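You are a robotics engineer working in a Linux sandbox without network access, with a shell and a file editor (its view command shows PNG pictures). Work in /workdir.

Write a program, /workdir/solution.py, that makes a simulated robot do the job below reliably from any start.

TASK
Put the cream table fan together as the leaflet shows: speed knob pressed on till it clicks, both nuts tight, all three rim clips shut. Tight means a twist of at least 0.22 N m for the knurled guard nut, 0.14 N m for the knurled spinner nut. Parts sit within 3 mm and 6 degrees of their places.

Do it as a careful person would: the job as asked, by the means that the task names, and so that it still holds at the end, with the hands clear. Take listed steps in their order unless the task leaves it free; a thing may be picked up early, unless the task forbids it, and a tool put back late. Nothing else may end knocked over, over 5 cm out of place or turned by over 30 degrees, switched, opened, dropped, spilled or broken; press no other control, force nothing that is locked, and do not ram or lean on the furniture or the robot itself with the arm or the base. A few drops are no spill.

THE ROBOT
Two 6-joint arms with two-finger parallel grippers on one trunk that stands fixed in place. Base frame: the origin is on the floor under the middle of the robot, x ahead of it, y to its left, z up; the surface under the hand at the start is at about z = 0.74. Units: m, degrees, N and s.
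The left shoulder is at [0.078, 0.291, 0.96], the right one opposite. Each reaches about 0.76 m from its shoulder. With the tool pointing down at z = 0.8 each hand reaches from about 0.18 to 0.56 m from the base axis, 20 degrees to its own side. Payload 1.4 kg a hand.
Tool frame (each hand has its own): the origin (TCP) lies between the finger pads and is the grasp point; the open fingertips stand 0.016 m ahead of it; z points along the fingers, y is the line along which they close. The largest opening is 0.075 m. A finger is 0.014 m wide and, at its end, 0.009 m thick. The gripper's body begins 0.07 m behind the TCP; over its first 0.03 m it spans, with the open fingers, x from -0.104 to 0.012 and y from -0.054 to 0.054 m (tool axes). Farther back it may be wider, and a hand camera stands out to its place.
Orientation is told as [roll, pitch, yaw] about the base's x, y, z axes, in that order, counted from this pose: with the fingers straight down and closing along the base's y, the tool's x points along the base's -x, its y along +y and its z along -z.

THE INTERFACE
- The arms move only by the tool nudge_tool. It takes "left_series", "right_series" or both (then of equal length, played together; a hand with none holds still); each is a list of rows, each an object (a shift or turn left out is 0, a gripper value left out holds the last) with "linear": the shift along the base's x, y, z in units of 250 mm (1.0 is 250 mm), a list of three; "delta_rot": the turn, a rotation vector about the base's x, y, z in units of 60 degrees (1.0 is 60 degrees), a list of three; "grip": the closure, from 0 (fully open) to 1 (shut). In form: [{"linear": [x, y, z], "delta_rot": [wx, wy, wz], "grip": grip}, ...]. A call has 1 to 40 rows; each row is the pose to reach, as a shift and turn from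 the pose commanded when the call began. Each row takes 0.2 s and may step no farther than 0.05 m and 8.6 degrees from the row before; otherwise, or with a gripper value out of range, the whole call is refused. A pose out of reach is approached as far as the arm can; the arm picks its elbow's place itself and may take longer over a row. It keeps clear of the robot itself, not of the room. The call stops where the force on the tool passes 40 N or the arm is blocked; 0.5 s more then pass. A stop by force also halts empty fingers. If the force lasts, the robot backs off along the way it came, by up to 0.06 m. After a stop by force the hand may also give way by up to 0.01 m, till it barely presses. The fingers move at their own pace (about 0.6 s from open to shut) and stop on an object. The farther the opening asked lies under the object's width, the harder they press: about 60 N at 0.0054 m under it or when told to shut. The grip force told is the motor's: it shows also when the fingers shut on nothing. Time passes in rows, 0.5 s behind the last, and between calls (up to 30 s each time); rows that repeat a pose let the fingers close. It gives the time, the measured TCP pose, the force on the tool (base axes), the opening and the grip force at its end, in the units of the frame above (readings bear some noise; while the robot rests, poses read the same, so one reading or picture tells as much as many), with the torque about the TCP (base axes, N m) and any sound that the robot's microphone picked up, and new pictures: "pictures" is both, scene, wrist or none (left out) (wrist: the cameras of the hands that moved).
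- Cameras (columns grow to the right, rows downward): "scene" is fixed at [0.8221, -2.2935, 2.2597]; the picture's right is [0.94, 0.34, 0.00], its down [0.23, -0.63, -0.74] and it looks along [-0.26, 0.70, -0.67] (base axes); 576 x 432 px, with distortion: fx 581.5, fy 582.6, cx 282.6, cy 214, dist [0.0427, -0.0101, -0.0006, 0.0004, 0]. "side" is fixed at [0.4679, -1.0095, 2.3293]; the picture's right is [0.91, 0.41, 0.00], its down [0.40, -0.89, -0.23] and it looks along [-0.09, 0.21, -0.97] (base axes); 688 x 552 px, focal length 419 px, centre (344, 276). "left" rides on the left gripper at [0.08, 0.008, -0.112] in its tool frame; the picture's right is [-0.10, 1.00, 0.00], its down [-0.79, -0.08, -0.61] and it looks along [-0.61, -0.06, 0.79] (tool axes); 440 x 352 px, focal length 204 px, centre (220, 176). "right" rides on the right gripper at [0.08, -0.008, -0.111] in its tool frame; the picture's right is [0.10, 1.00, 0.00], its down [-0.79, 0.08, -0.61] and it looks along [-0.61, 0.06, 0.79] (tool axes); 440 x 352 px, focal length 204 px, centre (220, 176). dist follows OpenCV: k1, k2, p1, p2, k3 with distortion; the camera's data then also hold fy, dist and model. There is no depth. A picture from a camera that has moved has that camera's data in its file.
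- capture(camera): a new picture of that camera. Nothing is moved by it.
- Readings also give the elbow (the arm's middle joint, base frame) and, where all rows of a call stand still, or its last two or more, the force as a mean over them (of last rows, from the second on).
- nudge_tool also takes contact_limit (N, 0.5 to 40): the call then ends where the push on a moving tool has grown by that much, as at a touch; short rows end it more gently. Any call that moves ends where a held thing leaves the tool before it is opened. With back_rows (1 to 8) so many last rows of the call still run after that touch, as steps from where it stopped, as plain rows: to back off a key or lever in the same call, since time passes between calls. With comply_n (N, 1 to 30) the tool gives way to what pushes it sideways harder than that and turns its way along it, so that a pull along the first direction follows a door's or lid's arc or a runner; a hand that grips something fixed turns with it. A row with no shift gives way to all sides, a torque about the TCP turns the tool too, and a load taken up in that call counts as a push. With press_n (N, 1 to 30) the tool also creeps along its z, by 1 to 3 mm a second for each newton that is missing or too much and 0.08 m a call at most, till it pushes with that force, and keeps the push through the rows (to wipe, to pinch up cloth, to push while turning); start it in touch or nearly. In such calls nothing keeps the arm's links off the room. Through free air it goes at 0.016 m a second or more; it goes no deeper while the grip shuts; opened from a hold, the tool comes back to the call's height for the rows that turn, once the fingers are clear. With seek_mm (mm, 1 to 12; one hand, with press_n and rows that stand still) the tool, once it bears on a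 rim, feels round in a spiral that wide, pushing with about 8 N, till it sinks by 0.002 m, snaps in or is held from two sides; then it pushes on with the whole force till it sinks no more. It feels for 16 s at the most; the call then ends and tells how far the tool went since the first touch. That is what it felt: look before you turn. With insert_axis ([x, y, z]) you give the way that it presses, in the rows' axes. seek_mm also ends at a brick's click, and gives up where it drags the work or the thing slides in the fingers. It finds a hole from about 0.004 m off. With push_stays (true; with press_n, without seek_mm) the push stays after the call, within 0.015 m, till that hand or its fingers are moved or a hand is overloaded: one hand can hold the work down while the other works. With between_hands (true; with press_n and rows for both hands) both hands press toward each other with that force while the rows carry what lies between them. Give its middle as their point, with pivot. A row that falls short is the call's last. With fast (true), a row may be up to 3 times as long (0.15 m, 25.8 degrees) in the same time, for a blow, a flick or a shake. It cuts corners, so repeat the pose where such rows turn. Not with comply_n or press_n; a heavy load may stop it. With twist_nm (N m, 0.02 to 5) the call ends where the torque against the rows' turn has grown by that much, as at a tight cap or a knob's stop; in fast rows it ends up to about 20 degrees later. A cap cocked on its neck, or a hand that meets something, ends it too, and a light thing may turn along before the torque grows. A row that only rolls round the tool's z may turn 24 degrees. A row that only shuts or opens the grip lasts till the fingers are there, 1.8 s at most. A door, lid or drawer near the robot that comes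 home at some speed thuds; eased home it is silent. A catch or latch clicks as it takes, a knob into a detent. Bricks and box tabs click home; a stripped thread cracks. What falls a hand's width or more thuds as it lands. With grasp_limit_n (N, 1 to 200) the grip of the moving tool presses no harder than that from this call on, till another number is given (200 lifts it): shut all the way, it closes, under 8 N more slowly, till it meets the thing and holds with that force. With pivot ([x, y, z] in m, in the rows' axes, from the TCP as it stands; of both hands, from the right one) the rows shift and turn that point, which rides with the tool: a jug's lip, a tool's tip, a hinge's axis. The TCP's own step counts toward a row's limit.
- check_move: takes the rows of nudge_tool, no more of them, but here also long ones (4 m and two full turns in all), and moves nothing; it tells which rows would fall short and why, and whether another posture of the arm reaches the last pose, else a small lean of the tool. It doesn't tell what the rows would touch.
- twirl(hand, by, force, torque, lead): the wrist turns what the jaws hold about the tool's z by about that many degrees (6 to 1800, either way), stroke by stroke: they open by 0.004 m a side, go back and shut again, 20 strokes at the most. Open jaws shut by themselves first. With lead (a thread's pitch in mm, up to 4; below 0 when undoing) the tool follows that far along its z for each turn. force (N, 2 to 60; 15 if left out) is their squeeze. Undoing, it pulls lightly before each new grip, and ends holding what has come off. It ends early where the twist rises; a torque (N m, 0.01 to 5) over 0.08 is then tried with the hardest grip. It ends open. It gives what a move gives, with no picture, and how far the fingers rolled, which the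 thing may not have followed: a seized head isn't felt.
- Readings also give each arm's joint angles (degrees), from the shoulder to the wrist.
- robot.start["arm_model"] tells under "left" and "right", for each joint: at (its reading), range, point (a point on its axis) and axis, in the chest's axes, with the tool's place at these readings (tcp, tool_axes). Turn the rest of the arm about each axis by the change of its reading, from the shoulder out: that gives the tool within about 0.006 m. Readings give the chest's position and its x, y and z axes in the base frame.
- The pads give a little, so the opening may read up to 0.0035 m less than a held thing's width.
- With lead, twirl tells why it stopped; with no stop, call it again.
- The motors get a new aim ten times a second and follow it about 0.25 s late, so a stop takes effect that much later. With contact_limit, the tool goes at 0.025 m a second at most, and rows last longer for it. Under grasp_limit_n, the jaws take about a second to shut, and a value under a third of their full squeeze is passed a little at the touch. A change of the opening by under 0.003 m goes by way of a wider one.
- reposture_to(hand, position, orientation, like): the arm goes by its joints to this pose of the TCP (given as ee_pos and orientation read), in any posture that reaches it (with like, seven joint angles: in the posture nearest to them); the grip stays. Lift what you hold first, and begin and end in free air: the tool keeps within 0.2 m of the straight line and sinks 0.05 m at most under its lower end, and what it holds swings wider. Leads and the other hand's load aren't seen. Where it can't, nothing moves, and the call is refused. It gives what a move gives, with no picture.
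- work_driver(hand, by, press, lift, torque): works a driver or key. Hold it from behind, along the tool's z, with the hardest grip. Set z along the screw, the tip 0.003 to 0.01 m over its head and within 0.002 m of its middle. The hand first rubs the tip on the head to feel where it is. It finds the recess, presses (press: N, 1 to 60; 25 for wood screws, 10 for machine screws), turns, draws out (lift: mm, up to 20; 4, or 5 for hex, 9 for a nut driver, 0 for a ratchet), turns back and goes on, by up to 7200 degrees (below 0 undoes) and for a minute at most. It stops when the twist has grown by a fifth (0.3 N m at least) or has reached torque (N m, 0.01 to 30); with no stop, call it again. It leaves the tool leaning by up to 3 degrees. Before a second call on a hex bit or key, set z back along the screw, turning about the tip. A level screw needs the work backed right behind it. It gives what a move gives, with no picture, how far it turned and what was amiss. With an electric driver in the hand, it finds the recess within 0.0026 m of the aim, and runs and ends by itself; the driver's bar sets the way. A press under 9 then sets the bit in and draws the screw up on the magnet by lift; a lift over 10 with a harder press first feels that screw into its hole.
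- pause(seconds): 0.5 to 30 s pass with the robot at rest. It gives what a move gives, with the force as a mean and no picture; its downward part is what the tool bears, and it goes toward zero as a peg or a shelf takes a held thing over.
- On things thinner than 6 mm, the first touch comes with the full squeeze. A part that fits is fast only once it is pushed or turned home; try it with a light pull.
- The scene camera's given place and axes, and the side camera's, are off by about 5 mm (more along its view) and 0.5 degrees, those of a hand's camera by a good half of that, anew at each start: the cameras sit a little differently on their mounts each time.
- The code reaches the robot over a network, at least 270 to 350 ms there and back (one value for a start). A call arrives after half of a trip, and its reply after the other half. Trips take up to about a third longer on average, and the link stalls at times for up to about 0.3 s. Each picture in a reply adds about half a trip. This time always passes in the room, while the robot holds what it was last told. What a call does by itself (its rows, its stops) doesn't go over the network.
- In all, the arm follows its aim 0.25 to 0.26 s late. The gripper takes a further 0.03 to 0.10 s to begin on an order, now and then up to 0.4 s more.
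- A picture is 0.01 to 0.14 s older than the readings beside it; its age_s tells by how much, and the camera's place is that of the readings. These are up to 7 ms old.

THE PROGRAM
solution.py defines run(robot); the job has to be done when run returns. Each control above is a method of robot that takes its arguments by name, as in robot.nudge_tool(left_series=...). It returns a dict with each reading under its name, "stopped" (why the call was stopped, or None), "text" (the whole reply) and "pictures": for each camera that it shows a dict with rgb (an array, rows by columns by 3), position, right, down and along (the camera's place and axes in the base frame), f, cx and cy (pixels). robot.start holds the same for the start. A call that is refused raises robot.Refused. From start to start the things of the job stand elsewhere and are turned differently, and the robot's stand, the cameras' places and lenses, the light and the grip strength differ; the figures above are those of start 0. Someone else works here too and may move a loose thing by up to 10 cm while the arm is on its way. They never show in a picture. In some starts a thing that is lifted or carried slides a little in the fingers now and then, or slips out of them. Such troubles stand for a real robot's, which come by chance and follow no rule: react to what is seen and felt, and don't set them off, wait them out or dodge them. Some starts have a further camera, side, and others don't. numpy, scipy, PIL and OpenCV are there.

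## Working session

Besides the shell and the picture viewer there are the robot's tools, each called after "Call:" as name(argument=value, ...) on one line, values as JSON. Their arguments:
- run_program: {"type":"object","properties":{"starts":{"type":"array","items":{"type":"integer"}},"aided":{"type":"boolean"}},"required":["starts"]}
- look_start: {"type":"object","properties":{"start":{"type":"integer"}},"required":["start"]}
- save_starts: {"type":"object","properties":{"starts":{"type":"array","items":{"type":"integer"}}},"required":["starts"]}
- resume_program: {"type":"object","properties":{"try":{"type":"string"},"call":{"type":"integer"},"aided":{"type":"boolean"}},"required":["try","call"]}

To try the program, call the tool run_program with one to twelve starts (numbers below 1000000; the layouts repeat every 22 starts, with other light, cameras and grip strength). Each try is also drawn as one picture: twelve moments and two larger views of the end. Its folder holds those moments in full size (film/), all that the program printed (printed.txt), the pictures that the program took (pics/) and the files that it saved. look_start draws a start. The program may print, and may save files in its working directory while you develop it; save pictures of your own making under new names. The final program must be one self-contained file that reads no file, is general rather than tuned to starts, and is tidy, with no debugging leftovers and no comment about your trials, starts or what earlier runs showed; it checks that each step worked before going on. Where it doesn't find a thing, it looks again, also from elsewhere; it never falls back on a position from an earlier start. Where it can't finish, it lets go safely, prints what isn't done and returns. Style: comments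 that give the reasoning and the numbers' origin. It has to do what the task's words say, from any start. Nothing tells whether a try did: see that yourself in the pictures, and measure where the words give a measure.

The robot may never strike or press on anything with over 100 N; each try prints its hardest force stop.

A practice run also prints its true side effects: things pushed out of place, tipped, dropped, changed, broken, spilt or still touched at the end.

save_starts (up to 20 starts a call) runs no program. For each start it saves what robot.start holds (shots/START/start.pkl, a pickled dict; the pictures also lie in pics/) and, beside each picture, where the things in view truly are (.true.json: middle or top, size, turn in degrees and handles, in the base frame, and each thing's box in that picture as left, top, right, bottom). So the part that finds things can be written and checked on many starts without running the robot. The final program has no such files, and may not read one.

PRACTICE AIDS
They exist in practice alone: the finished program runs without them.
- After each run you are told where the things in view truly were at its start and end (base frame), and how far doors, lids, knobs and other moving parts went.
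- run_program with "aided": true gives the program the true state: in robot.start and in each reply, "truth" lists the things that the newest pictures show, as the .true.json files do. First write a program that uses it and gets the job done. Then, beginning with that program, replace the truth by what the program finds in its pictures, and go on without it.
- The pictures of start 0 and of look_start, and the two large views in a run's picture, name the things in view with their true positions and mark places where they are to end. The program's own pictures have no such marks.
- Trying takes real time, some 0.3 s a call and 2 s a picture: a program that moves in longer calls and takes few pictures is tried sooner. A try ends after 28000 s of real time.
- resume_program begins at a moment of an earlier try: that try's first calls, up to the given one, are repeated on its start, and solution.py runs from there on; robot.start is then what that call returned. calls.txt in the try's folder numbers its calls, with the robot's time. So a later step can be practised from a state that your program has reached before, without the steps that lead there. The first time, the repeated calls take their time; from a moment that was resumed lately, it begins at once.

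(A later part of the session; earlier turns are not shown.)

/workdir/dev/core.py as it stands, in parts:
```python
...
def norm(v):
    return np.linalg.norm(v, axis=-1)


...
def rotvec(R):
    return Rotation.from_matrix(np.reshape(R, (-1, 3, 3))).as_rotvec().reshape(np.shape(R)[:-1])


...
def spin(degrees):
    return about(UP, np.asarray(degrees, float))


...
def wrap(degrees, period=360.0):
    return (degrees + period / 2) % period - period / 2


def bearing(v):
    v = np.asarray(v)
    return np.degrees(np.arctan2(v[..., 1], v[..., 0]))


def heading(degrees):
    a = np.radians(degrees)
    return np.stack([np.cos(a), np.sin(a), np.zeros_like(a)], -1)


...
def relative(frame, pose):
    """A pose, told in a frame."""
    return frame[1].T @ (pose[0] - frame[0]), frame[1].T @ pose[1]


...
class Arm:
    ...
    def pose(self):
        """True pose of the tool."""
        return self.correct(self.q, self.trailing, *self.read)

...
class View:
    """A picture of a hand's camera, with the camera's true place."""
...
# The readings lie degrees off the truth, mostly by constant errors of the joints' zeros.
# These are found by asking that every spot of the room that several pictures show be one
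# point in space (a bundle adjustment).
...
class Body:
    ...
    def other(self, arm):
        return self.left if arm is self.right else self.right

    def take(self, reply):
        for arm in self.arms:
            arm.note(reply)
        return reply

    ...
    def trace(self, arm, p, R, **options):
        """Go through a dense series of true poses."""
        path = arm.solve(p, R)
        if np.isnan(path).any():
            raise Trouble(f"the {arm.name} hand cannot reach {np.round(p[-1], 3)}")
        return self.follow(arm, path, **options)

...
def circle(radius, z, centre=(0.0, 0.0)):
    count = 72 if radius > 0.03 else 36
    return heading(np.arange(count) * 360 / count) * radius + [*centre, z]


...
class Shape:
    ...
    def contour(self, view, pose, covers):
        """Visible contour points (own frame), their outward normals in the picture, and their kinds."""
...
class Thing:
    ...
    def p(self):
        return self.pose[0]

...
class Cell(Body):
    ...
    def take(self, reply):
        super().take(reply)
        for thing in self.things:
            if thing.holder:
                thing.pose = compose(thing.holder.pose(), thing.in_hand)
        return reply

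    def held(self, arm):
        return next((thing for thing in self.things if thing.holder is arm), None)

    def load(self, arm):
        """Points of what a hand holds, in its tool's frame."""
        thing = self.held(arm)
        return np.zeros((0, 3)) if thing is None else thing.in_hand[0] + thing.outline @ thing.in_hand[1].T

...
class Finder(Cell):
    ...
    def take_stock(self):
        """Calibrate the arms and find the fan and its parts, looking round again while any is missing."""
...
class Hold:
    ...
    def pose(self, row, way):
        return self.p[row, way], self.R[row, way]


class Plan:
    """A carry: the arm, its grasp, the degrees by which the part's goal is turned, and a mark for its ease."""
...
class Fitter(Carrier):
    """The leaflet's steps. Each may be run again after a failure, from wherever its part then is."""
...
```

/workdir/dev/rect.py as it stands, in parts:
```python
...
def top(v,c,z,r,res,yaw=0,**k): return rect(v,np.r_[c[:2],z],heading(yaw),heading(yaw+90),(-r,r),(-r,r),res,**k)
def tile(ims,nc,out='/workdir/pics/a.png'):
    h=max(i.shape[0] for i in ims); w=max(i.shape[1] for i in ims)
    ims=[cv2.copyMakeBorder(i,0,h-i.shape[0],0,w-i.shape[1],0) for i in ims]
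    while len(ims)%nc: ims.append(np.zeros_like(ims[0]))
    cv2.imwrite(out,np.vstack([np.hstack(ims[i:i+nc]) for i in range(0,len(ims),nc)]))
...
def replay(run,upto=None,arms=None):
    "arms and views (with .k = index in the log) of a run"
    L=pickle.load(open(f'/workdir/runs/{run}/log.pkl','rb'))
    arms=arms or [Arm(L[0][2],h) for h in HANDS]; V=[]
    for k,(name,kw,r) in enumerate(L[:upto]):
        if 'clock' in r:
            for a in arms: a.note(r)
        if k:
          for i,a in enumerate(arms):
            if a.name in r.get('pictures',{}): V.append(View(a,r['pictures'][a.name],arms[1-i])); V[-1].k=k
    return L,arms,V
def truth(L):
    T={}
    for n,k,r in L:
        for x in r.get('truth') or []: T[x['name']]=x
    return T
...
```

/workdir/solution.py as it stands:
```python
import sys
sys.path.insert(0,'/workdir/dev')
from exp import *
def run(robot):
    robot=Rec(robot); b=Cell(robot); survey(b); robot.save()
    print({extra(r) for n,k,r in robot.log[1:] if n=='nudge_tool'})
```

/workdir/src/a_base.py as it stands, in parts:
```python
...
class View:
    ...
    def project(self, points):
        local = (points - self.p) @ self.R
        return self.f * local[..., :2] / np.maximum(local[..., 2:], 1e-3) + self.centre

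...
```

```bash
cd /workdir && cat > dev/trace.py <<'EOF'


# ======== development tracing (not part of the final program)
import pickle as _pickle, time as _time, traceback as _tb
NAMES={'fan':'cream table fan','speed knob':'speed knob','rear guard':'rear guard','guard nut':'knurled guard nut','propeller':'blue propeller','spinner nut':'knurled spinner nut','front guard':'front guard'}
np.set_printoptions(linewidth=220,suppress=True,precision=3)
def mm(v): return (np.asarray(v,float)*1000).round(1)
class T:
    out=None; depth=0; n=0; clock=0; truth={}; fresh=set(); frame=None; b=None; hook=None
def say(*a):
    print('%4d %5.0f '%(T.n,T.clock)+'  '*T.depth+' '.join(str(x) for x in a),file=T.out,flush=True)
def extra(r):
    return ' | '.join(l for l in r['text'].split('\n') if l.strip() and not l.startswith(('left_','right_','chest','clock','left joints','right joints','truth')))[:300]
class Rec:
    def __init__(s,robot,file):
        s.r=robot; s.Refused=robot.Refused; s.start=robot.start; s.f=file; T.n=-1; s.keep('start',{},s.start)
    def keep(s,name,kw,r):
        T.n+=1; T.clock=r.get('clock',T.clock)
        if s.f:
            d=dict(r); d['pictures']={c:{k:v for k,v in p.items() if k!='rgb'} for c,p in (r.get('pictures') or {}).items()}
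            _pickle.dump((name,kw,d),s.f); s.f.flush()
        t=r.get('truth') or []
        if isinstance(t,dict): t=t.get('things',[])
        T.fresh=(T.fresh if name=='capture' else set())|({x['name'] for x in t} if r.get('pictures') else set())
        for x in t: T.truth[x['name']]=x
        if name=='nudge_tool':
            e=extra(r); h='left' if 'left_series' in kw else 'right'
            if e or r['stopped']: say('!!',h,r['stopped'],'|',e,'F',r[h+'_wrist_force'],'T',r[h+'_torque'])
        if T.hook: T.hook()
    def __getattr__(s,name):
        def f(**kw):
            r=getattr(s.r,name)(**kw); s.keep(name,kw,r); return r
        return f
def raw_truth(t):
    x=T.truth.get(NAMES[t.name])
    if not x: return None
    c=np.array(x['centre'])
    if t.name=='fan': c=c+0.03*heading(x['yaw']+90)
    return np.r_[c[:2],x['foot_top_z'][0]],x['yaw']+(6 if t.name=='propeller' else 0),x['tilt']
def true_of(t):
    r=raw_truth(t)
    if r is None or T.frame is None: return None
    a,s=T.frame; return spin(a)@r[0]+s,r[1]+a,r[2]
def vs(t):
    if t.pose is None: return 'None'
    s='%s y%.1f t%.1f'%(mm(t.p),t.yaw,t.tilt); r=true_of(t)
    if r and NAMES[t.name] in T.fresh:
        s+=' err%s'%mm(t.p-r[0])+(' y%.1f'%wrap(t.yaw-r[1],t.period) if t.period else '')+' tt%s'%r[2]
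        f=T.b.fan
        if t is not f and NAMES['fan'] in T.truth and norm((t.p-f.p)[:2])<0.12 and (t.holder or t.on_fan):
            a,c=raw_truth(t),raw_truth(f); s+=' | on fan %s true %s y%.0f'%(mm(relative(f.pose,t.pose)[0]),mm(spin(-c[1])@(a[0]-c[0])),a[1]-c[1])
    return s
def brief(x):
    if isinstance(x,(Thing,Arm)): return x.name
    if isinstance(x,Plan): return 'Plan(%.2f %s row%d way%d turn%d)'%(x.mark,x.arm and x.arm.name,x.row,x.way,x.turned)
    if isinstance(x,(float,np.floating)): return '%.4g'%x
    if isinstance(x,np.ndarray): return str(x) if x.size<4 else '.'
    if isinstance(x,View): return 'v'
    if isinstance(x,dict): return 'stopped' if x.get('stopped') else '{}'
    if isinstance(x,(tuple,list)): return '('+','.join(map(brief,x[:7]))+')'
    if callable(x): return 'f'
    return str(x)
def traced(name,enter=False,more=None):
    if not hasattr(Fitter,name): return
    f=getattr(Fitter,name)
    def g(s,*a,**k):
        head=name+'('+','.join(map(brief,a))+')'; t0=_time.process_time()
        if enter: say(head); T.depth+=1
        try: r=f(s,*a,**k)
        except Trouble as e:
            T.depth-=enter; say('XX',name,e); raise
        T.depth-=enter; dt=_time.process_time()-t0
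        if not enter or r is not None or more: say('=' if enter else head,'->',brief(r),more(s,r,*a) if more else '','cpu%.0f'%dt if dt>3 else '')
        return r
    g.__name__=name; setattr(Fitter,name,g)
for n in 'fit_knob fit_rear_guard fit_guard_nut fit_propeller fit_spinner fit_front_guard shut_clips clear_hands look_ahead fetch pick relay set_down drag find_again bring align lower feel_in lift_off finish start_nut clip_views turn_front push_clip rescue'.split(): traced(n,True)
for n in 'plan_drag watch settle seated is_shut measure_nut stroke_ease pusher'.split(): traced(n)
for n in 'confirm locate'.split(): traced(n,more=lambda s,r,t,*a:vs(t))
traced('refit',more=lambda s,r,t,*a:vs(t))
traced('track_fan',more=lambda s,r,*a:vs(s.fan))
traced('track_load',more=lambda s,r,arm,*a:vs(s.held(arm)))
traced('grip',more=lambda s,r,arm,*a:'w%s F%s'%(mm(arm.width),r[arm.name+'_grasp_force']))
traced('swing',more=lambda s,r,arm,*a:'T%s az%.0f'%(r[arm.name+'_torque'],bearing(arm.pose()[1][:,1])-90))
traced('go',more=lambda s,r,arm,pose:'off%s lag%s'%(mm(arm.pose()[0]-pose[0]),mm(arm.aim[0]-arm.read[0])))
def _stock(s,r):
    if T.truth:
        ts=[t for t in s.things if raw_truth(t)]; A=np.array([raw_truth(t)[0] for t in ts]); B=np.array([t.p for t in ts]); a,b=A-A.mean(0),B-B.mean(0)
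        ang=np.degrees(np.arctan2(np.cross(a,b)[:,2].sum(),(a*b)[:,:2].sum())); T.frame=ang,B.mean(0)-spin(ang)@A.mean(0); T.fresh=set(NAMES.values())
        say('frame',ang.round(2),mm(T.frame[1]))
    for t in s.things: say(t.name,vs(t))
    return 'clutter %s'%(s.clutter.n if s.clutter else 0)
traced('take_stock',True,_stock)
_fit=fit
def fit(shape,views,guess,*a,**k):
    r=_fit(shape,views,guess,*a,**k)
    say('  fit',next((t.name for t in T.b.things if t.shape is shape),'head'),len(views),'s%.2f'%r.support,mm(r.pose[0]-guess[0]),np.degrees(rotvec(r.pose[1]@guess[1].T)).round(1))
    return r
_init=Fitter.__init__
def _i(s,robot): T.b=s; _init(s,robot)
Fitter.__init__=_i
_run=run
def run(robot):
    T.out=open('trace.txt','w'); t0=_time.time()
    try: _run(Rec(robot,open('log.pkl','wb')))
    finally: print('calls',T.n,'clock',T.clock,'real %.0f cpu %.0f'%(_time.time()-t0,_time.process_time()))
EOF
cat > dev/mk.py <<'EOF'
"python3 dev/mk.py [dev|final]: builds dev/core.py, and solution.py with or without tracing"
import glob,sys
def source(): return ''.join(open(f).read() for f in sorted(glob.glob('/workdir/src/*.py')))
if __name__=='__main__':
    open('/workdir/dev/core.py','w').write(source())
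    if sys.argv[1:]: open('/workdir/solution.py','w').write(source()+(open('/workdir/dev/trace.py').read() if sys.argv[1]=='dev' else ''))
EOF
cat > dev/re.py.tmp <<'EOF'
EOF
rm dev/re.py.tmp
cat > dev/again.py <<'EOF'
"offline replay of a traced run: M,b,L=again(run,upto) stops when call upto+1 is asked for; M is the module"
import sys,pickle,types,glob,io,os,numpy as np,cv2
sys.path.insert(0,'/workdir/dev')
def folder(run): return glob.glob(f'/workdir/runs/{run}*')[0]
def log(run):
    L=[]; f=open(folder(run)+'/log.pkl','rb')
    while True:
        try: L.append(pickle.load(f))
        except Exception: return L
class Stop(BaseException): pass
def reply(run,L,k):
    r=dict(L[k][2]); r['pictures']={c:dict(p,rgb=cv2.imread(glob.glob(folder(run)+f'/pics/{k:03d}_{c}.png')[0])[...,::-1].copy()) for c,p in r['pictures'].items() if c in('left','right')}
    return r
class Replay:
    class Refused(Exception): pass
    def __init__(s,run,L,upto): s.run,s.L,s.upto,s.k=run,L,upto,0; s.start=reply(run,L,0)
    def __getattr__(s,name):
        def f(**kw):
            s.k+=1
            if s.k>s.upto or s.k>=len(s.L): raise Stop
            assert s.L[s.k][0]==name and set(s.L[s.k][1])==set(kw),(s.k,name,s.L[s.k][0])
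            return reply(s.run,s.L,s.k)
        return f
def again(run,upto=10**6,new=False,out=None,patch=None):
    M=types.ModuleType('sol'); src=open(folder(run)+'/solution.py').read()
    if new: import mk; src=mk.source()+open('/workdir/dev/trace.py').read()
    exec(compile(src,'sol','exec'),M.__dict__); L=log(run); M.T.out=out or io.StringIO(); R=Replay(run,L,upto)
    look=M.Fitter.look; M.V={}
    def keep(s,arm): v=look(s,arm); M.V[R.k]=v; return v
    M.Fitter.look=keep
    if patch: patch(M)
    try: M._run(M.Rec(R,None))
    except Stop: pass
    M.T.out=sys.stdout
    return M,M.T.b,L
EOF
python3 dev/mk.py dev && head -5 runs/026_start44/calls.txt && ls runs/026_start44/pics | head -8
cat > /tmp/t1.py <<'EOF'
import sys; sys.path.insert(0,'/workdir/dev')
from again import *
import mk,time
for k in sys.argv[1:]:
    L=pickle.load(open(f'/workdir/runs/026_start{k}/log.pkl','rb'))
    M=types.ModuleType('sol'); exec(compile(mk.source()+open('/workdir/dev/trace.py').read(),'sol','exec'),M.__dict__); M.T.out=sys.stdout
    class R: start=L[0][2]
    b=M.Fitter(R)
    def survey(s,sw):
        V=[]
        for n,kw,r in L[1:]:
            for x in r.get('truth') or []: M.T.truth[x['name']]=x
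            if 'clock' in r: s.take(r)
            for a in s.arms:
                if a.name in r.get('pictures',{}): V.append(M.View(a,r['pictures'][a.name],s.other(a)))
        return V
    M.Fitter.survey=survey
    b.take_stock()
EOF
export OMP_NUM_THREADS=1 OPENBLAS_NUM_THREADS=1; time python3 /tmp/t1.py 44
```

```text
1 1.7 s nudge_tool
2 3.7 s nudge_tool
3 4.1 s capture
4 7.1 s nudge_tool
5 7.4 s capture
000_left.json
000_left.png
000_right.json
000_right.png
000_scene.json
000_scene.png
000_side.json
000_side.png
   0     0 take_stock()
   0     0     fit fan 26 s0.77 [-0.9 -2.9  0.9] [ 0.  0. -2.]
   0     0   locate(fan,(v,v,v,v,v,v,v)) -> True [446.6 -42.9 740.9] y-42.0 t0.0 
   0     0     fit front guard 26 s0.82 [1.1 2.5 2.8] [ 0.  0. -0.]
   0     0   locate(front guard,(v,v,v,v,v,v,v)) -> True [273.6  82.5 742.8] y75.0 t0.0 
   0     0     fit propeller 26 s0.89 [ 2.8 -2.7 -0.5] [ 0.   0.  -2.8]
   0     0   locate(propeller,(v,v,v,v,v,v,v)) -> True [657.8 -10.2 739.5] y-2.8 t0.0 
   0     0     fit rear guard 26 s0.83 [ 0.2 -1.4 -1.6] [0. 0. 0.]
   0     0   locate(rear guard,(v,v,v,v,v,v,v)) -> True [ 582.7 -256.4  738.4] y65.5 t0.0 
   0     0     fit guard nut 26 s0.85 [ 4.2 -1.5  2.7] [-0.  0. -0.]
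   0     0   locate(guard nut,(v,v,v,v,v,v,v)) -> True [481.7 168.5 742.7] y-0.0 t0.0 
   0     0     fit speed knob 26 s0.95 [ 1.7 -0.6  2.9] [ 0. -0.  0.]
   0     0   locate(speed knob,(v,v,v,v,v,v,v)) -> True [416.7 206.9 742.9] y0.0 t0.0 
   0     0     fit spinner nut 26 s0.89 [-0.5  1.9  0.6] [ 0. -0.  0.]
   0     0   locate(spinner nut,(v,v,v,v,v,v,v)) -> True [564.5 154.4 740.6] y0.0 t0.0 
   0     0     fit fan 26 s0.80 [-0.7  0.8 -0. ] [0.  0.  0.6]
   0     0   refit(fan,(v,v,v,v,v,v,v),(0.002,0.002,0,0,0,2),(2,1.5)) -> True [447.3 -43.5 740. ] y-41.4 t0.0 
   0     0     fit front guard 26 s0.84 [-0.1  0.2  0. ] [0. 0. 0.]
   0     0   refit(front guard,(v,v,v,v,v,v,v),(0.002,0.002,0,0,0,2),(2,1.5)) -> True [274.9  81.4 740. ] y74.9 t0.0 
   0     0     fit propeller 26 s0.89 [-0.2  0.1 -0. ] [ 0.  -0.   0.2]
   0     0   refit(propeller,(v,v,v,v,v,v,v),(0.002,0.002,0,0,0,2),(2,1.5)) -> True [659.1 -11.4 740. ] y-2.6 t0.0 
   0     0     fit rear guard 26 s0.87 [-0.3  0.1 -0. ] [0.  0.  0.1]
   0     0   refit(rear guard,(v,v,v,v,v,v,v),(0.002,0.002,0,0,0,2),(2,1.5)) -> True [ 583.8 -257.6  740. ] y65.7 t0.0 
   0     0     fit guard nut 26 s0.81 [0.2 0.1 0. ] [ 0. -0.  0.]
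   0     0   refit(guard nut,(v,v,v,v,v,v,v),(0.002,0.002,0,0,0,2),(2,1.5)) -> True [483.4 167.4 740. ] y0.0 t0.0 
   0     0     fit speed knob 26 s0.94 [0.1 0.1 0. ] [ 0. -0.  0.]
   0     0   refit(speed knob,(v,v,v,v,v,v,v),(0.002,0.002,0,0,0,2),(2,1.5)) -> True [418.2 205.7 740. ] y0.0 t0.0 
   0     0     fit spinner nut 26 s0.88 [-0.6 -0.2 -0. ] [ 0. -0. -0.]
   0     0   refit(spinner nut,(v,v,v,v,v,v,v),(0.002,0.002,0,0,0,2),(2,1.5)) -> True [565.4 152.9 740. ] y-0.0 t0.0 
   0     0 frame 1.6 [-0.8 -2.6 -0. ]
   0     0 fan [447.3 -43.5 740. ] y-41.4 t0.0 err[-0.3 -0.7 -0. ] y-1.0 tt0
   0     0 front guard [274.9  81.4 740. ] y74.9 t0.0 err[-0.1  0.3  0. ] y0.3 tt0
   0     0 propeller [659.1 -11.4 740. ] y-2.6 t0.0 err[ 3.3  0.9 -0. ] y-0.2 tt0
   0     0 rear guard [ 583.8 -257.6  740. ] y65.7 t0.0 err[-1.7  0.8 -0. ] y-0.9 tt0
   0     0 guard nut [483.4 167.4 740. ] y0.0 t0.0 err[-0.3 -0.6  0. ] tt0
   0     0 speed knob [418.2 205.7 740. ] y0.0 t0.0 err[-0.3 -0.4  0. ] tt0
   0     0 spinner nut [565.4 152.9 740. ] y-0.0 t0.0 err[-0.7 -0.4 -0. ] tt0
   0     0 = -> None clutter 247 cpu16
real	0m15.914s
user	0m15.972s
sys	0m0.344s
```

Call:
run_program(starts=[1,0], aided=true)

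```text
start 1: the program ran to its end; ended at 2996 s after 1270 calls; force stops 0; side effects: none; picture: runs/027_start1/film.png
truly, at the start (base frame, m): cream table fan middle [0.429, -0.07, 0.841], turned -42.0 degrees; rear guard middle [0.563, -0.206, 0.757], turned -38.0 degrees; blue propeller middle [0.67, -0.009, 0.753], turned 39.0 degrees; front guard middle [0.289, 0.08, 0.768], turned -35.0 degrees; speed knob middle [0.462, 0.11, 0.749], turned 54.0 degrees; knurled guard nut middle [0.514, 0.054, 0.747], turned 136.0 degrees; knurled spinner nut middle [0.354, 0.254, 0.749], turned -148.0 degrees; back rim clip middle [0.349, 0.164, 0.748], turned to 110.0 degrees (shut 0.0, open 110.0); right rim clip middle [0.332, -0.014, 0.748], turned to 110.0 degrees (shut 0.0, open 110.0); left rim clip middle [0.186, 0.09, 0.748], turned to 110.0 degrees (shut 0.0, open 110.0); red plug middle [0.288, 0.285, 0.746], turned -45.0 degrees; red test lead middle [0.181, 0.207, 0.742]; red plug middle [0.26, 0.314, 0.746], turned -45.0 degrees; yellow plug middle [0.232, 0.342, 0.746], turned -45.0 degrees; yellow test lead middle [0.124, 0.263, 0.742]; red plug middle [0.175, 0.398, 0.746], turned -45.0 degrees
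truly, at the end (base frame, m): cream table fan middle [0.429, -0.069, 0.841], turned -42.0 degrees; rear guard middle [0.449, -0.047, 0.907], turned -42.0 degrees; blue propeller middle [0.452, -0.051, 0.922], turned -23.0 degrees; front guard middle [0.435, -0.063, 0.949], turned -71.0 degrees; speed knob middle [0.383, -0.119, 0.773], turned 10.0 degrees; knurled guard nut middle [0.449, -0.047, 0.899], turned 65.0 degrees; knurled spinner nut middle [0.449, -0.047, 0.945], turned -66.0 degrees; right rim clip middle [0.416, -0.162, 0.92], turned to 109.9 degrees (shut 0.0, open 110.0); yellow plug middle [0.232, 0.342, 0.746], turned -45.0 degrees; yellow plug middle [0.203, 0.37, 0.746], turned -45.0 degrees; red plug middle [0.26, 0.314, 0.746], turned -45.0 degrees; red plug middle [0.175, 0.398, 0.746], turned -45.0 degrees; red plug middle [0.288, 0.285, 0.746], turned -45.0 degrees; red plug middle [0.147, 0.427, 0.746], turned -45.0 degrees; yellow test lead middle [0.124, 0.263, 0.742]; red test lead middle [0.181, 0.207, 0.742]
truly, parts that move: back rim clip turns from 0 (shut) to 110 (open) degrees: 110 at the start, 109.9 to 110 on the way, 109.9 at the end; right rim clip turns from 0 (shut) to 110 (open) degrees: 110 at the start, 109.9 to 110 on the way, 109.9 at the end; left rim clip turns from 0 (shut) to 110 (open) degrees: 110 at the start, 109.9 to 110 on the way, 109.9 at the end
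fit_knob: the fan is not where it was
fit_knob: the speed knob does not click
fit_guard_nut: the guard nut is not where it was
fit_guard_nut: the guard nut has slipped out of the fingers
fit_guard_nut: the guard nut has slipped out of the fingers
fit_front_guard: the front guard has slipped out of the fingers
fit_front_guard: the front guard has slipped out of the fingers
fit_front_guard: the fan is not where it was
fit_front_guard: the front guard is not where it was
fit_front_guard: the front guard is not to be seen
Giving up: the front guard is not to be seen. Not done: the front guard, the rim clips.
clear_hands: the front guard is not to be seen
clear_hands: the front guard is not to be seen
The hands could not be cleared.
calls 1270 clock 2995.4 real 2093 cpu 272

start 0: the program ran to its end; ended at 987 s after 429 calls; force stops 0; side effects: none; picture: runs/027_start0/film.png
truly, at the start (base frame, m): cream table fan middle [0.427, -0.075, 0.841], turned -42.0 degrees; rear guard middle [0.579, -0.272, 0.757], turned 65.0 degrees; blue propeller middle [0.656, -0.028, 0.753], turned -130.0 degrees; front guard middle [0.278, 0.076, 0.768], turned -47.0 degrees; speed knob middle [0.425, 0.197, 0.749], turned 43.0 degrees; knurled guard nut middle [0.489, 0.157, 0.747], turned 158.0 degrees; knurled spinner nut middle [0.571, 0.14, 0.749], turned -159.0 degrees; back rim clip middle [0.353, 0.147, 0.748], turned to 110.0 degrees (shut 0.0, open 110.0); right rim clip middle [0.302, -0.025, 0.748], turned to 110.0 degrees (shut 0.0, open 110.0); red plug middle [0.288, 0.285, 0.746], turned -45.0 degrees; left rim clip middle [0.179, 0.105, 0.748], turned to 110.0 degrees (shut 0.0, open 110.0); red test lead middle [0.181, 0.207, 0.742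]; red plug middle [0.26, 0.314, 0.746], turned -45.0 degrees; yellow plug middle [0.232, 0.342, 0.746], turned -45.0 degrees; yellow test lead middle [0.124, 0.263, 0.742]; yellow plug middle [0.203, 0.37, 0.746], turned -45.0 degrees
truly, at the end (base frame, m): cream table fan middle [0.427, -0.075, 0.841], turned -42.0 degrees; rear guard middle [0.579, -0.272, 0.757], turned 65.0 degrees; blue propeller middle [0.656, -0.028, 0.753], turned -130.0 degrees; front guard middle [0.278, 0.076, 0.768], turned -47.0 degrees; speed knob middle [0.365, -0.126, 0.777], turned -104.0 degrees; knurled guard nut middle [0.489, 0.157, 0.747], turned 158.0 degrees; knurled spinner nut middle [0.571, 0.14, 0.749], turned -159.0 degrees; yellow plug middle [0.203, 0.37, 0.746], turned -45.0 degrees; yellow plug middle [0.232, 0.342, 0.746], turned -45.0 degrees; red plug middle [0.175, 0.398, 0.746], turned -45.0 degrees; red plug middle [0.26, 0.314, 0.746], turned -45.0 degrees; red plug middle [0.147, 0.427, 0.746], turned -45.0 degrees; red plug middle [0.288, 0.285, 0.746], turned -45.0 degrees; yellow test lead middle [0.124, 0.263, 0.742]; red test lead middle [0.068, 0.32, 0.742]; red test lead middle [0.181, 0.207, 0.742]
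truly, parts that move: back rim clip turns from 0 (shut) to 110 (open) degrees: 110 at the start, 110 to 110 on the way, 110 at the end; right rim clip turns from 0 (shut) to 110 (open) degrees: 110 at the start, 110 to 110 on the way, 110 at the end; left rim clip turns from 0 (shut) to 110 (open) degrees: 110 at the start, 110 to 110 on the way, 110 at the end
fit_knob: the speed knob does not sit on its place
fit_knob: the speed knob does not click
fit_knob: the speed knob is not where it was
fit_knob: the speed knob is not to be seen
fit_knob: the speed knob is not to be seen
Giving up: the speed knob is not to be seen. Not done: the speed knob, the rear guard, the guard nut, the propeller, the spinner nut, the front guard, the rim clips.
clear_hands: the speed knob is not to be seen
clear_hands: the speed knob is not to be seen
The hands could not be cleared.
calls 429 clock 987.0 real 657 cpu 54
```

```bash
cd /workdir; grep -v "  fit " runs/027_start0/trace.txt | cut -c1-260 | sed -n 10,130p
```

```text
  16    30   go(left,([0.344 0.078 1.03 ],.)) -> True off[ 0.6 -1.  -1.1] lag[-1.1  0.4  1.1] 
  18    35   go(left,([0.395 0.144 1.03 ],.)) -> True off[-1.1 -1.4  0.2] lag[ 0.8  0.8 -0.2] 
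  20    38   go(left,([0.305 0.186 1.03 ],.)) -> True off[ 1.3  0.9 -0.3] lag[-1.3 -0.9  0.3] 
  22    41   go(left,([0.505 0.12  1.04 ],.)) -> True off[-3.  -0.  -0.6] lag[3.  0.  0.6] 
  24    46   go(left,([0.374 0.198 1.03 ],.)) -> True off[ 1.2  0.3 -0.3] lag[-1.2 -0.3  0.3] 
  26    53   go(left,([0.341 0.169 1.03 ],.)) -> True off[ 1.3  0.4 -0.1] lag[-0.9  0.6  0.1] 
  28    57   go(left,([0.26 0.38 1.03],.)) -> True off[ 0.7 -1.4 -0.3] lag[-0.4  0.6  0.2] 
  29    60   go(right,([ 0.277 -0.198  1.01 ],.)) -> True off[-0.7 -1.6  0.1] lag[ 1.1  0.7 -0. ] 
  31    63   go(right,([ 0.267 -0.126  1.02 ],.)) -> True off[ 0.3 -1.8 -1.9] lag[-0.4  1.8  1.9] 
  33    68   go(right,([ 0.324 -0.244  1.02 ],.)) -> True off[-0.4  2.5 -1.7] lag[ 0.1 -1.5  1.7] 
  35    72   go(right,([ 0.407 -0.251  1.02 ],.)) -> True off[-2.   0.5  0. ] lag[ 2.  -0.5 -0. ] 
  37    75   go(right,([ 0.476 -0.241  1.03 ],.)) -> True off[-1.2  0.6  0.9] lag[ 1.2 -0.7 -0.9] 
  39    79   go(right,([ 0.466 -0.084  1.03 ],.)) -> True off[ 0.1 -1.8  1.5] lag[ 0.8  0.3 -1.5] 
  41    82   go(right,([ 0.379 -0.076  1.03 ],.)) -> True off[ 2.4 -0.6 -1.3] lag[-2.4  0.6  1.2] 
  43    85   go(right,([ 0.344 -0.078  1.03 ],.)) -> True off[-0.5  0.9 -2. ] lag[-0.4  0.1  2. ] 
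  45    90   go(right,([ 0.395 -0.144  1.03 ],.)) -> True off[-1.5  1.2  0.2] lag[ 1.5 -1.2 -0.2] 
  47    93   go(right,([ 0.305 -0.186  1.03 ],.)) -> True off[-0.3  0.3 -0.5] lag[ 0.3 -0.4  0.5] 
  49    96   go(right,([ 0.505 -0.12   1.04 ],.)) -> True off[-3.2  0.3  0.5] lag[ 3.2 -0.3 -0.5] 
  51   101   go(right,([ 0.374 -0.198  1.03 ],.)) -> True off[ 2.   0.1 -0.5] lag[-2.  -0.1  0.5] 
  53   108   go(right,([ 0.341 -0.169  1.03 ],.)) -> True off[ 1.1 -2.   0.1] lag[-0.6  0.9 -0.1] 
  55   112   go(right,([ 0.26 -0.38  1.03],.)) -> True off[-0.8  0.8 -0.6] lag[ 1.1 -0.1  0.5] 
  55   112   locate(fan,(v,v,v,v,v,v,v)) -> True [447.6 -42.7 743.8] y-41.9 t0.0 
  55   112   locate(front guard,(v,v,v,v,v,v,v)) -> True [275.3  83.2 745.3] y75.0 t0.0 
  55   112   locate(propeller,(v,v,v,v,v,v,v)) -> True [660.   -9.3 743.8] y-3.1 t0.0 
  55   112   locate(rear guard,(v,v,v,v,v,v,v)) -> True [ 584.4 -255.4  741. ] y65.3 t0.0 
  55   112   locate(guard nut,(v,v,v,v,v,v,v)) -> True [483.7 169.5 747.2] y0.0 t0.0 
  55   112   locate(speed knob,(v,v,v,v,v,v,v)) -> True [418.5 207.8 746.9] y-0.0 t0.0 
  55   112   locate(spinner nut,(v,v,v,v,v,v,v)) -> True [566.3 155.3 745.7] y-0.0 t0.0 
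  55   112   refit(fan,(v,v,v,v,v,v,v),(0.002,0.002,0,0,0,2),(2,1.5)) -> True [447.7 -43.6 740. ] y-41.2 t0.0 
  55   112   refit(front guard,(v,v,v,v,v,v,v),(0.002,0.002,0,0,0,2),(2,1.5)) -> True [275.6  81.3 740. ] y74.9 t0.0 
  55   112   refit(propeller,(v,v,v,v,v,v,v),(0.002,0.002,0,0,0,2),(2,1.5)) -> True [660.2 -11.3 740. ] y-2.8 t0.0 
  55   112   refit(rear guard,(v,v,v,v,v,v,v),(0.002,0.002,0,0,0,2),(2,1.5)) -> True [ 584.3 -257.5  740. ] y65.3 t0.0 
  55   112   refit(guard nut,(v,v,v,v,v,v,v),(0.002,0.002,0,0,0,2),(2,1.5)) -> True [484.4 167.3 740. ] y0.0 t0.0 
  55   112   refit(speed knob,(v,v,v,v,v,v,v),(0.002,0.002,0,0,0,2),(2,1.5)) -> True [418.9 205.7 740. ] y-0.0 t0.0 
  55   112   refit(spinner nut,(v,v,v,v,v,v,v),(0.002,0.002,0,0,0,2),(2,1.5)) -> True [566.5 153.2 740. ] y-0.0 t0.0 
  55   112 frame 1.58 [-0.  -2.5 -0. ]
  55   112 fan [447.7 -43.6 740. ] y-41.2 t0.0 err[-0.6 -0.8 -0. ] y-0.8 tt0
  55   112 front guard [275.6  81.3 740. ] y74.9 t0.0 err[-0.2  0.1 -0. ] y0.3 tt0
  55   112 propeller [660.2 -11.3 740. ] y-2.8 t0.0 err[3.7 1.  0. ] y-0.4 tt0
  55   112 rear guard [ 584.3 -257.5  740. ] y65.3 t0.0 err[-1.9  0.9 -0. ] y-1.3 tt0
  55   112 guard nut [484.4 167.3 740. ] y0.0 t0.0 err[-0.1 -0.6  0. ] tt0
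  55   112 speed knob [418.9 205.7 740. ] y-0.0 t0.0 err[-0.5 -0.5  0. ] tt0
  55   112 spinner nut [566.5 153.2 740. ] y-0.0 t0.0 err[-0.4 -0.1  0. ] tt0
  55   112 = -> None clutter 265 cpu18
  55   112 fit_knob()
  55   112   fetch(speed knob,{},None)
  55   112     pick(speed knob,Plan(1.80 right row7 way7 turn10))
  56   132       grip(right,0.0506,30) -> {} w50.1 F0.1 
  58   140       go(right,([0.417 0.2   0.8  ],.)) -> True off[ 2.  -1.2  2.8] lag[-2.   1.2 -2.7] 
  59   140       refit(speed knob,(v),(0.004,0.004,0.001,0,0,3),(8,6,4,3,2,1.5)) -> True [421.  209.8 740. ] y-0.0 t0.0 err[1.6 3.6 0. ] tt0 
  59   140       confirm(speed knob,(v)) -> None [421.  209.8 740. ] y-0.0 t0.0 err[1.6 3.6 0. ] tt0 
  61   142       refit(speed knob,(v),(0.002,0.002,0.001,0,0,3),(8,6,4,3,2,1.5)) -> True [421.4 210.6 740.2] y-0.0 t0.0 err[2.1 4.4 0.2] tt0 
  61   142       confirm(speed knob,(v),0.002) -> None [421.4 210.6 740.2] y-0.0 t0.0 err[2.1 4.4 0.2] tt0 
  65   149       settle(right,[0.419 0.205 0.76 ],.) -> 0.001421  
  66   151       grip(right,0,50) -> {} w25.7 F46.5 
  68   153       track_load(right,(v)) -> None [419.1 209.7 775.3] y-0.3 t1.0 err[2.7 4.6 1.3] tt1 
  68   153   = -> Plan(1.80 right row7 way7 turn10)  
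  68   153   bring(right,([ 0.    -0.098  0.024],.),0.03,0.013)
  70   160     go(right,([ 0.379 -0.121  0.813],.)) -> True off[-0.4  0.4  1.5] lag[ 0.3 -0.4 -1.6] 
  72   166     go(left,([ 0.299 -0.005  0.9  ],.)) -> True off[0.7 1.3 0.1] lag[-0.9 -1.3 -0.1] 
  72   166     watch(left,[ 0.383 -0.117  0.777],f) -> True  
  72   166     align(right,([ 0.    -0.098  0.024],.),0.03,True,0.002)
  74   166       track_fan((v,v)) -> None [447.6 -42.7 740.4] y-40.9 t0.0 err[-0.7  0.1  0.4] y-0.5 tt0 
  74   166       track_load(right,(v,v)) -> None [ 383.6 -116.7  795.7] y-31.4 t1.6 err[ 3.2  4.3 -2.3] tt0 | on fan [  0.  -97.9  55.3] true [  -1.  -103.6   58. ] y52 
  74   166       settle(right,[ 0.379 -0.121  0.814],.) -> 0.001362  
  75   169     align(right,([ 0.    -0.098  0.024],.),0.013,True,0.0007)
  77   169       track_fan((v,v)) -> None [447.2 -42.6 740.5] y-41.2 t0.0 err[-1.1  0.2  0.5] y-0.8 tt0 
  77   169       track_load(right,(v,v)) -> None [ 383.5 -116.4  778.7] y-31.0 t0.7 err[ 4.1  4.6 -3.3] tt2 | on fan [  0.7 -97.5  38.3] true [  -1.8 -104.3   42. ] y53 
  83   179       settle(right,[ 0.377 -0.121  0.797],.) -> 0.00137  
  83   179   = -> True  
  84   182   !! right stopped in row 10 (right hand): it sank and bears again, or is held from two sides; the commanded pose is now the measured one | the right tool went since the first touch: [0.0001, -0.0001, -0.0008] | heard: snap | stopped in row 10 (righ
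  84   182   finish(right,speed knob,[ 0.    -0.098  0.024],True)
  86   186     grip(right,0.0506) -> {} w50.5 F0.1 
  89   188     track_fan((v,v)) -> None [447.4 -42.4 740.6] y-41.4 t0.0 err[-0.9  0.4  0.6] y-1.0 tt0 
  89   188     refit(speed knob,(v,v),(0.001,0.001,0.003,2,2,3),(6,4,3,2,1.5)) -> True [ 389.7 -112.1  759.8] y-31.0 t1.4 err[ 5.4  4.8 -4.2] tt0 | on fan [  2.7 -90.5  19.3] true [ -0.7 -97.9  24. ] y52 
  89   188     seated(speed knob,[ 0.    -0.098  0.024],(v,v)) -> False  
  89   188   XX finish the speed knob does not sit on its place
  89   188 XX fit_knob the speed knob does not sit on its place
  89   188 clear_hands()
  91   194   go(left,([0.26 0.38 1.03],.)) -> True off[ 0.9 -1.  -2.2] lag[-0.9  1.1  2.3] 
  93   200   go(right,([ 0.26 -0.38  1.03],.)) -> True off[ 2.5  0.2 -3. ] lag[-2.4  0.   2.9] 
  93   200 fit_knob()
  93   200   fetch(speed knob,{},None)
  93   200     pick(speed knob,Plan(1.40 left row8 way5 turn10))
  94   202       grip(left,0.0506,30) -> {} w51.3 F0.0 
  96   211       go(left,([ 0.383 -0.115  0.819],.)) -> True off[-0.8  0.2  5.2] lag[-0.9 -1.6 -5.3] 
  97   211       refit(speed knob,(v),(0.004,0.004,0.001,0,0,3),(8,6,4,3,2,1.5)) -> True [ 387.9 -116.3  760.1] y-31.0 t1.4 err[ 3.6  0.5 -3.9] tt0 | on fan [  4.2 -94.9  19.5] true [ -0.7 -97.9  24. ] y52 
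  97   211       confirm(speed knob,(v)) -> None [ 387.9 -116.3  760.1] y-31.0 t1.4 err[ 3.6  0.5 -3.9] tt0 | on fan [  4.2 -94.9  19.5] true [ -0.7 -97.9  24. ] y52 
  99   213       refit(speed knob,(v),(0.002,0.002,0.001,0,0,3),(8,6,4,3,2,1.5)) -> True [ 387.7 -116.3  760.7] y-31.0 t1.4 err[ 3.4  0.6 -3.3] tt0 | on fan [  4.  -95.   20.2] true [ -0.7 -97.9  24. ] y52 
  99   213       confirm(speed knob,(v),0.002) -> None [ 387.7 -116.3  760.7] y-31.0 t1.4 err[ 3.4  0.6 -3.3] tt0 | on fan [  4.  -95.   20.2] true [ -0.7 -97.9  24. ] y52 
 102   218       settle(left,[ 0.381 -0.119  0.78 ],.) -> 0.00115  
 103   220       grip(left,0,50) -> {} w25.9 F46.7 
 104   222       !! left None | heard: pop F [2.4, -4.8, -0.8] T [-0.04, 0.0, -0.01]
 105   222       track_load(left,(v)) -> None [ 386.6 -118.   799.1] y-31.3 t1.8 err[ 1.3 -0.2 -1.9] tt0 | on fan [  4.3 -97.   58.5] true [  1.9 -98.   61. ] y53 
 105   222   = -> Plan(1.40 left row8 way5 turn10)  
 105   222   bring(left,([ 0.    -0.098  0.024],.),0.03,0.013)
 108   227     go(left,([ 0.377 -0.118  0.812],.)) -> True off[-1.7 -0.1  1.2] lag[-0.  -1.1 -1.2] 
 109   232     go(right,([ 0.389 -0.271  0.881],.)) -> True off[-0.7 -1.4  0. ] lag[0.8 0.4 0.1] 
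 109   232     watch(right,[ 0.383 -0.116  0.778],f) -> True  
 109   232     align(left,([ 0.    -0.098  0.024],.),0.03,True,0.002)
 111   232       track_fan((v,v)) -> None [449.2 -42.7 739.8] y-41.1 t0.0 err[ 0.5  0.4 -0.2] y0.3 tt0 
 111   232       track_load(left,(v,v)) -> None [ 380.8 -116.2  795.9] y-31.7 t0.9 err[ 1.5  0.8 -2.1] tt2 | on fan [  -3.2 -100.3   56. ] true [  -3.2 -101.3   58. ] y53 
 112   234       settle(left,[ 0.379 -0.118  0.811],.) -> 0.001254  
 114   234       track_fan((v,v)) -> None [449.3 -42.8 739.8] y-40.9 t0.0 err[ 0.6  0.4 -0.2] y0.5 tt0 
 114   234       track_load(left,(v,v)) -> None [ 383.5 -115.8  793.7] y-31.3 t0.9 err[ 1.2  1.2 -2.3] tt2 | on fan [ -1.8 -98.3  53.8] true [ -1.  -99.3  56. ] y53 
 114   234       settle(left,[ 0.379 -0.118  0.811],.) -> 0.001733  
 115   237     align(left,([ 0.    -0.098  0.024],.),0.013,True,0.0007)
 117   237       track_fan((v,v)) -> None [449.3 -42.3 739.7] y-40.8 t0.0 err[ 0.6  0.8 -0.3] y0.6 tt0 
 117   237       track_load(left,(v,v)) -> None [ 386.6 -117.7  782.1] y-30.8 t0.6 err[ 1.3  1.2 -1.9] tt1 | on fan [  1.7 -98.   42.3] true [  2.6 -98.7  44. ] y53 
 121   244       settle(left,[ 0.38  -0.118  0.794],.) -> 0.0004168  
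 123   244       track_fan((v,v)) -> None [449.1 -42.9 740. ] y-40.8 t0.0 err[ 0.4  0.3 -0. ] y0.6 tt0 
 123   244       track_load(left,(v,v)) -> None [ 385.4 -116.3  777. ] y-30.8 t0.4 err[ 1.1  0.6 -2. ] tt1 | on fan [ -0.2 -97.2  37. ] true [  0.5 -97.9  39. ] y54 
 123   244       settle(left,[ 0.379 -0.119  0.794],.) -> 0.0003178  
 123   244   = -> True  
 124   264   !! left None | the left tool went since the first touch: [-0.0012, -0.0005, 0.0] F [0.0, 0.8, 10.4] T [0.09, -0.04, 0.01]
 124   264   lift_off(left,([ 0.    -0.098  0.024],.),0.014)
 125   266   = -> False  
 126   284   !! left None | the left tool went since the first touch: [-0.0008, -0.0002, -0.0001] F [-3.0, 4.5, 9.5] T [0.09, -0.02, -0.01]
 126   284   lift_off(left,([ 0.    -0.098  0.024],.),0.014)
 127   285   = -> False  
 128   302   !! left None | the left tool went since the first touch: [-0.0009, -0.0002, -0.0002] F [-1.4, 0.8, 8.9] T [0.08, -0.05, -0.02]
```

```bash
cd /workdir && export OMP_NUM_THREADS=1 OPENBLAS_NUM_THREADS=1 && cat >> dev/again.py <<'EOF'
def show(M,v,items,r=40,sc=5,covers=(),centre=None,dots=True):
    c=v.project(items[0][1][0] if centre is None else centre).round().astype(int); x0,y0=c-r
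    im=cv2.warpAffine(np.ascontiguousarray(v.rgb[...,::-1]),np.array([[sc,0,-x0*sc],[0,sc,-y0*sc]],float),(2*r*sc,2*r*sc),flags=cv2.INTER_CUBIC)
    for (shape,pose),col in zip(items if dots else [],[(0,0,255),(0,255,0),(255,0,255),(0,255,255)]):
        loc,n,k=shape.contour(v,pose,list(covers)+v.others)
        for u in v.project(pose[0]+loc@pose[1].T): cv2.circle(im,tuple(((u-[x0,y0])*sc).round().astype(int)),1 if sc>3 else 0,col,-1)
    return np.ascontiguousarray(im[::-1,::-1])
def tile(ims,nc,out='/workdir/pics/a.png'):
    h=max(i.shape[0] for i in ims); w=max(i.shape[1] for i in ims)
    ims=[cv2.copyMakeBorder(i,0,h-i.shape[0],0,w-i.shape[1],0) for i in ims]
    while len(ims)%nc: ims.append(np.zeros_like(ims[0]))
    cv2.imwrite(out,np.vstack([np.hstack(ims[i:i+nc]) for i in range(0,len(ims),nc)]))
def snaps(run,upto,thing,**k):
    "replay, keeping for each refit of a thing the views, the guess and the result"
    S=[]
    def patch(M):
        f=M.fit
        def g(shape,views,guess,doubt,reaches,covers=(),axes=np.eye(3)):
            r=f(shape,views,guess,doubt,reaches,covers,axes)
            t=next((t for t in M.T.b.things if t.shape is shape),M.T.b.fan)
            S.append(dict(n=M.T.n,name=t.name,shape=shape,views=views,guess=guess,doubt=doubt,reaches=reaches,covers=covers,axes=axes,fit=r,true=M.true_of(t),held=t.holder,on_fan=t.on_fan,fan=M.T.b.fan.pose,truth=dict(M.T.truth)))
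            return r
        M.fit=g
    M,b,L=again(run,upto,patch=patch,**k)
    return M,b,[s for s in S if thing is None or s['name']==thing]
EOF
cat > /tmp/t2.py <<'EOF'
import sys; sys.path.insert(0,'/workdir/dev')
from again import *
M,b,S=snaps('027_start0',124,'speed knob')
ims=[]
for s in S:
    if s['n'] in (59,61,68,74,77,89,123):
        print(s['n'],s['fit'].support)
        for v in s['views']: ims.append(show(M,v,[(s['shape'],s['fit'].pose),(s['shape'],(s['true'][0],np.eye(3)))],r=32,sc=6,covers=s['covers']))
tile(ims,4)
EOF
python3 /tmp/t2.py
```

```text
Traceback (most recent call last):
  File "/tmp/t2.py", line 3, in <module>
    M,b,S=snaps('027_start0',124,'speed knob')
          ~~~~~^^^^^^^^^^^^^^^^^^^^^^^^^^^^^^^
  File "/workdir/dev/again.py", line 59, in snaps
    M,b,L=again(run,upto,patch=patch,**k)
          ~~~~~^^^^^^^^^^^^^^^^^^^^^^^^^^
  File "/workdir/dev/again.py", line 32, in again
    try: M._run(M.Rec(R,None))
         ~~~~~~^^^^^^^^^^^^^^^
  File "sol", line 2198, in run
  File "sol", line 2277, in g
  File "sol", line 1318, in take_stock
  File "sol", line 1310, in survey
  File "/workdir/dev/again.py", line 29, in keep
    def keep(s,arm): v=look(s,arm); M.V[R.k]=v; return v
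                       ~~~~^^^^^^^
  File "sol", line 583, in look
  File "sol", line 2240, in f
  File "/workdir/dev/again.py", line 22, in f
    return reply(s.run,s.L,s.k)
  File "/workdir/dev/again.py", line 12, in reply
    r=dict(L[k][2]); r['pictures']={c:dict(p,rgb=cv2.imread(glob.glob(folder(run)+f'/pics/{k:03d}_{c}.png')[0])[...,::-1].copy()) for c,p in r['pictures'].items() if c in('left','right')}
                                                            ~~~~~~~~~~~~~~~~~~~~~~~~~~~~~~~~~~~~~~~~~~~~~~~^^^
IndexError: list index out of range
```

View /workdir/pics/a.png

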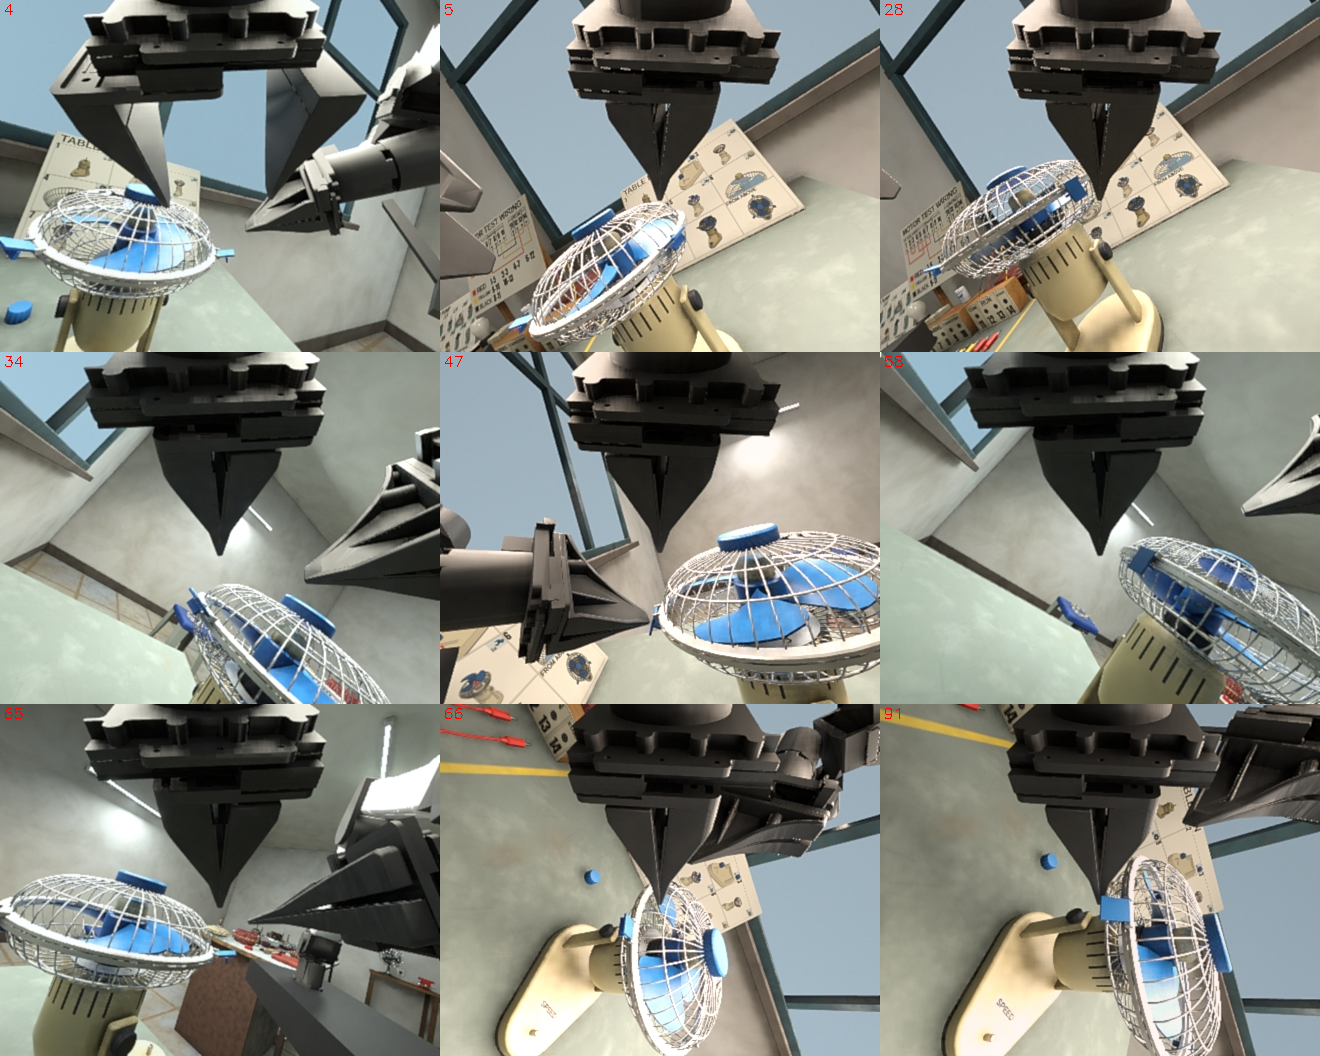

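```bash
cd /workdir && ls runs/027_start0/pics | head -20 | tr '\n' ' '; ls runs/027_start0/pics | wc -l; python3 - <<'EOF'
s=open('/workdir/dev/again.py').read()
s=s.replace("f'/pics/{k:03d}_{c}.png'","f'/pics/{sum(bool(x[2][\"pictures\"]) for x in L[:k]):03d}_{c}.png'")
open('/workdir/dev/again.py','w').write(s)
EOF
export OMP_NUM_THREADS=1 OPENBLAS_NUM_THREADS=1; python3 /tmp/t2.py
```

```text
000_left.json 000_left.png 000_right.json 000_right.png 000_scene.json 000_scene.png 000_side.json 000_side.png 003_left.json 003_left.png 006_left.json 006_left.png 009_left.json 009_left.png 011_left.json 011_left.png 014_left.json 014_left.png 016_left.json 016_left.png 342Traceback (most recent call last):
  File "/tmp/t2.py", line 3, in <module>
    M,b,S=snaps('027_start0',124,'speed knob')
          ~~~~~^^^^^^^^^^^^^^^^^^^^^^^^^^^^^^^
  File "/workdir/dev/again.py", line 59, in snaps
    M,b,L=again(run,upto,patch=patch,**k)
          ~~~~~^^^^^^^^^^^^^^^^^^^^^^^^^^
  File "/workdir/dev/again.py", line 32, in again
    try: M._run(M.Rec(R,None))
         ~~~~~~^^^^^^^^^^^^^^^
  File "sol", line 2198, in run
  File "sol", line 2277, in g
  File "sol", line 1318, in take_stock
  File "sol", line 1310, in survey
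  File "/workdir/dev/again.py", line 29, in keep
    def keep(s,arm): v=look(s,arm); M.V[R.k]=v; return v
                       ~~~~^^^^^^^
  File "sol", line 583, in look
  File "sol", line 2240, in f
  File "/workdir/dev/again.py", line 22, in f
    return reply(s.run,s.L,s.k)
  File "/workdir/dev/again.py", line 12, in reply
    r=dict(L[k][2]); r['pictures']={c:dict(p,rgb=cv2.imread(glob.glob(folder(run)+f'/pics/{sum(bool(x[2]["pictures"]) for x in L[:k]):03d}_{c}.png')[0])[...,::-1].copy()) for c,p in r['pictures'].items() if c in('left','right')}
                                                            ~~~~~~~~~~~~~~~~~~~~~~~~~~~~~~~~~~~~~~~~~~~~~~~~~~~~~~~~~~~~~~~~~~~~~~~~~~~~~~~~~~~~~~~~^^^
IndexError: list index out of range
```

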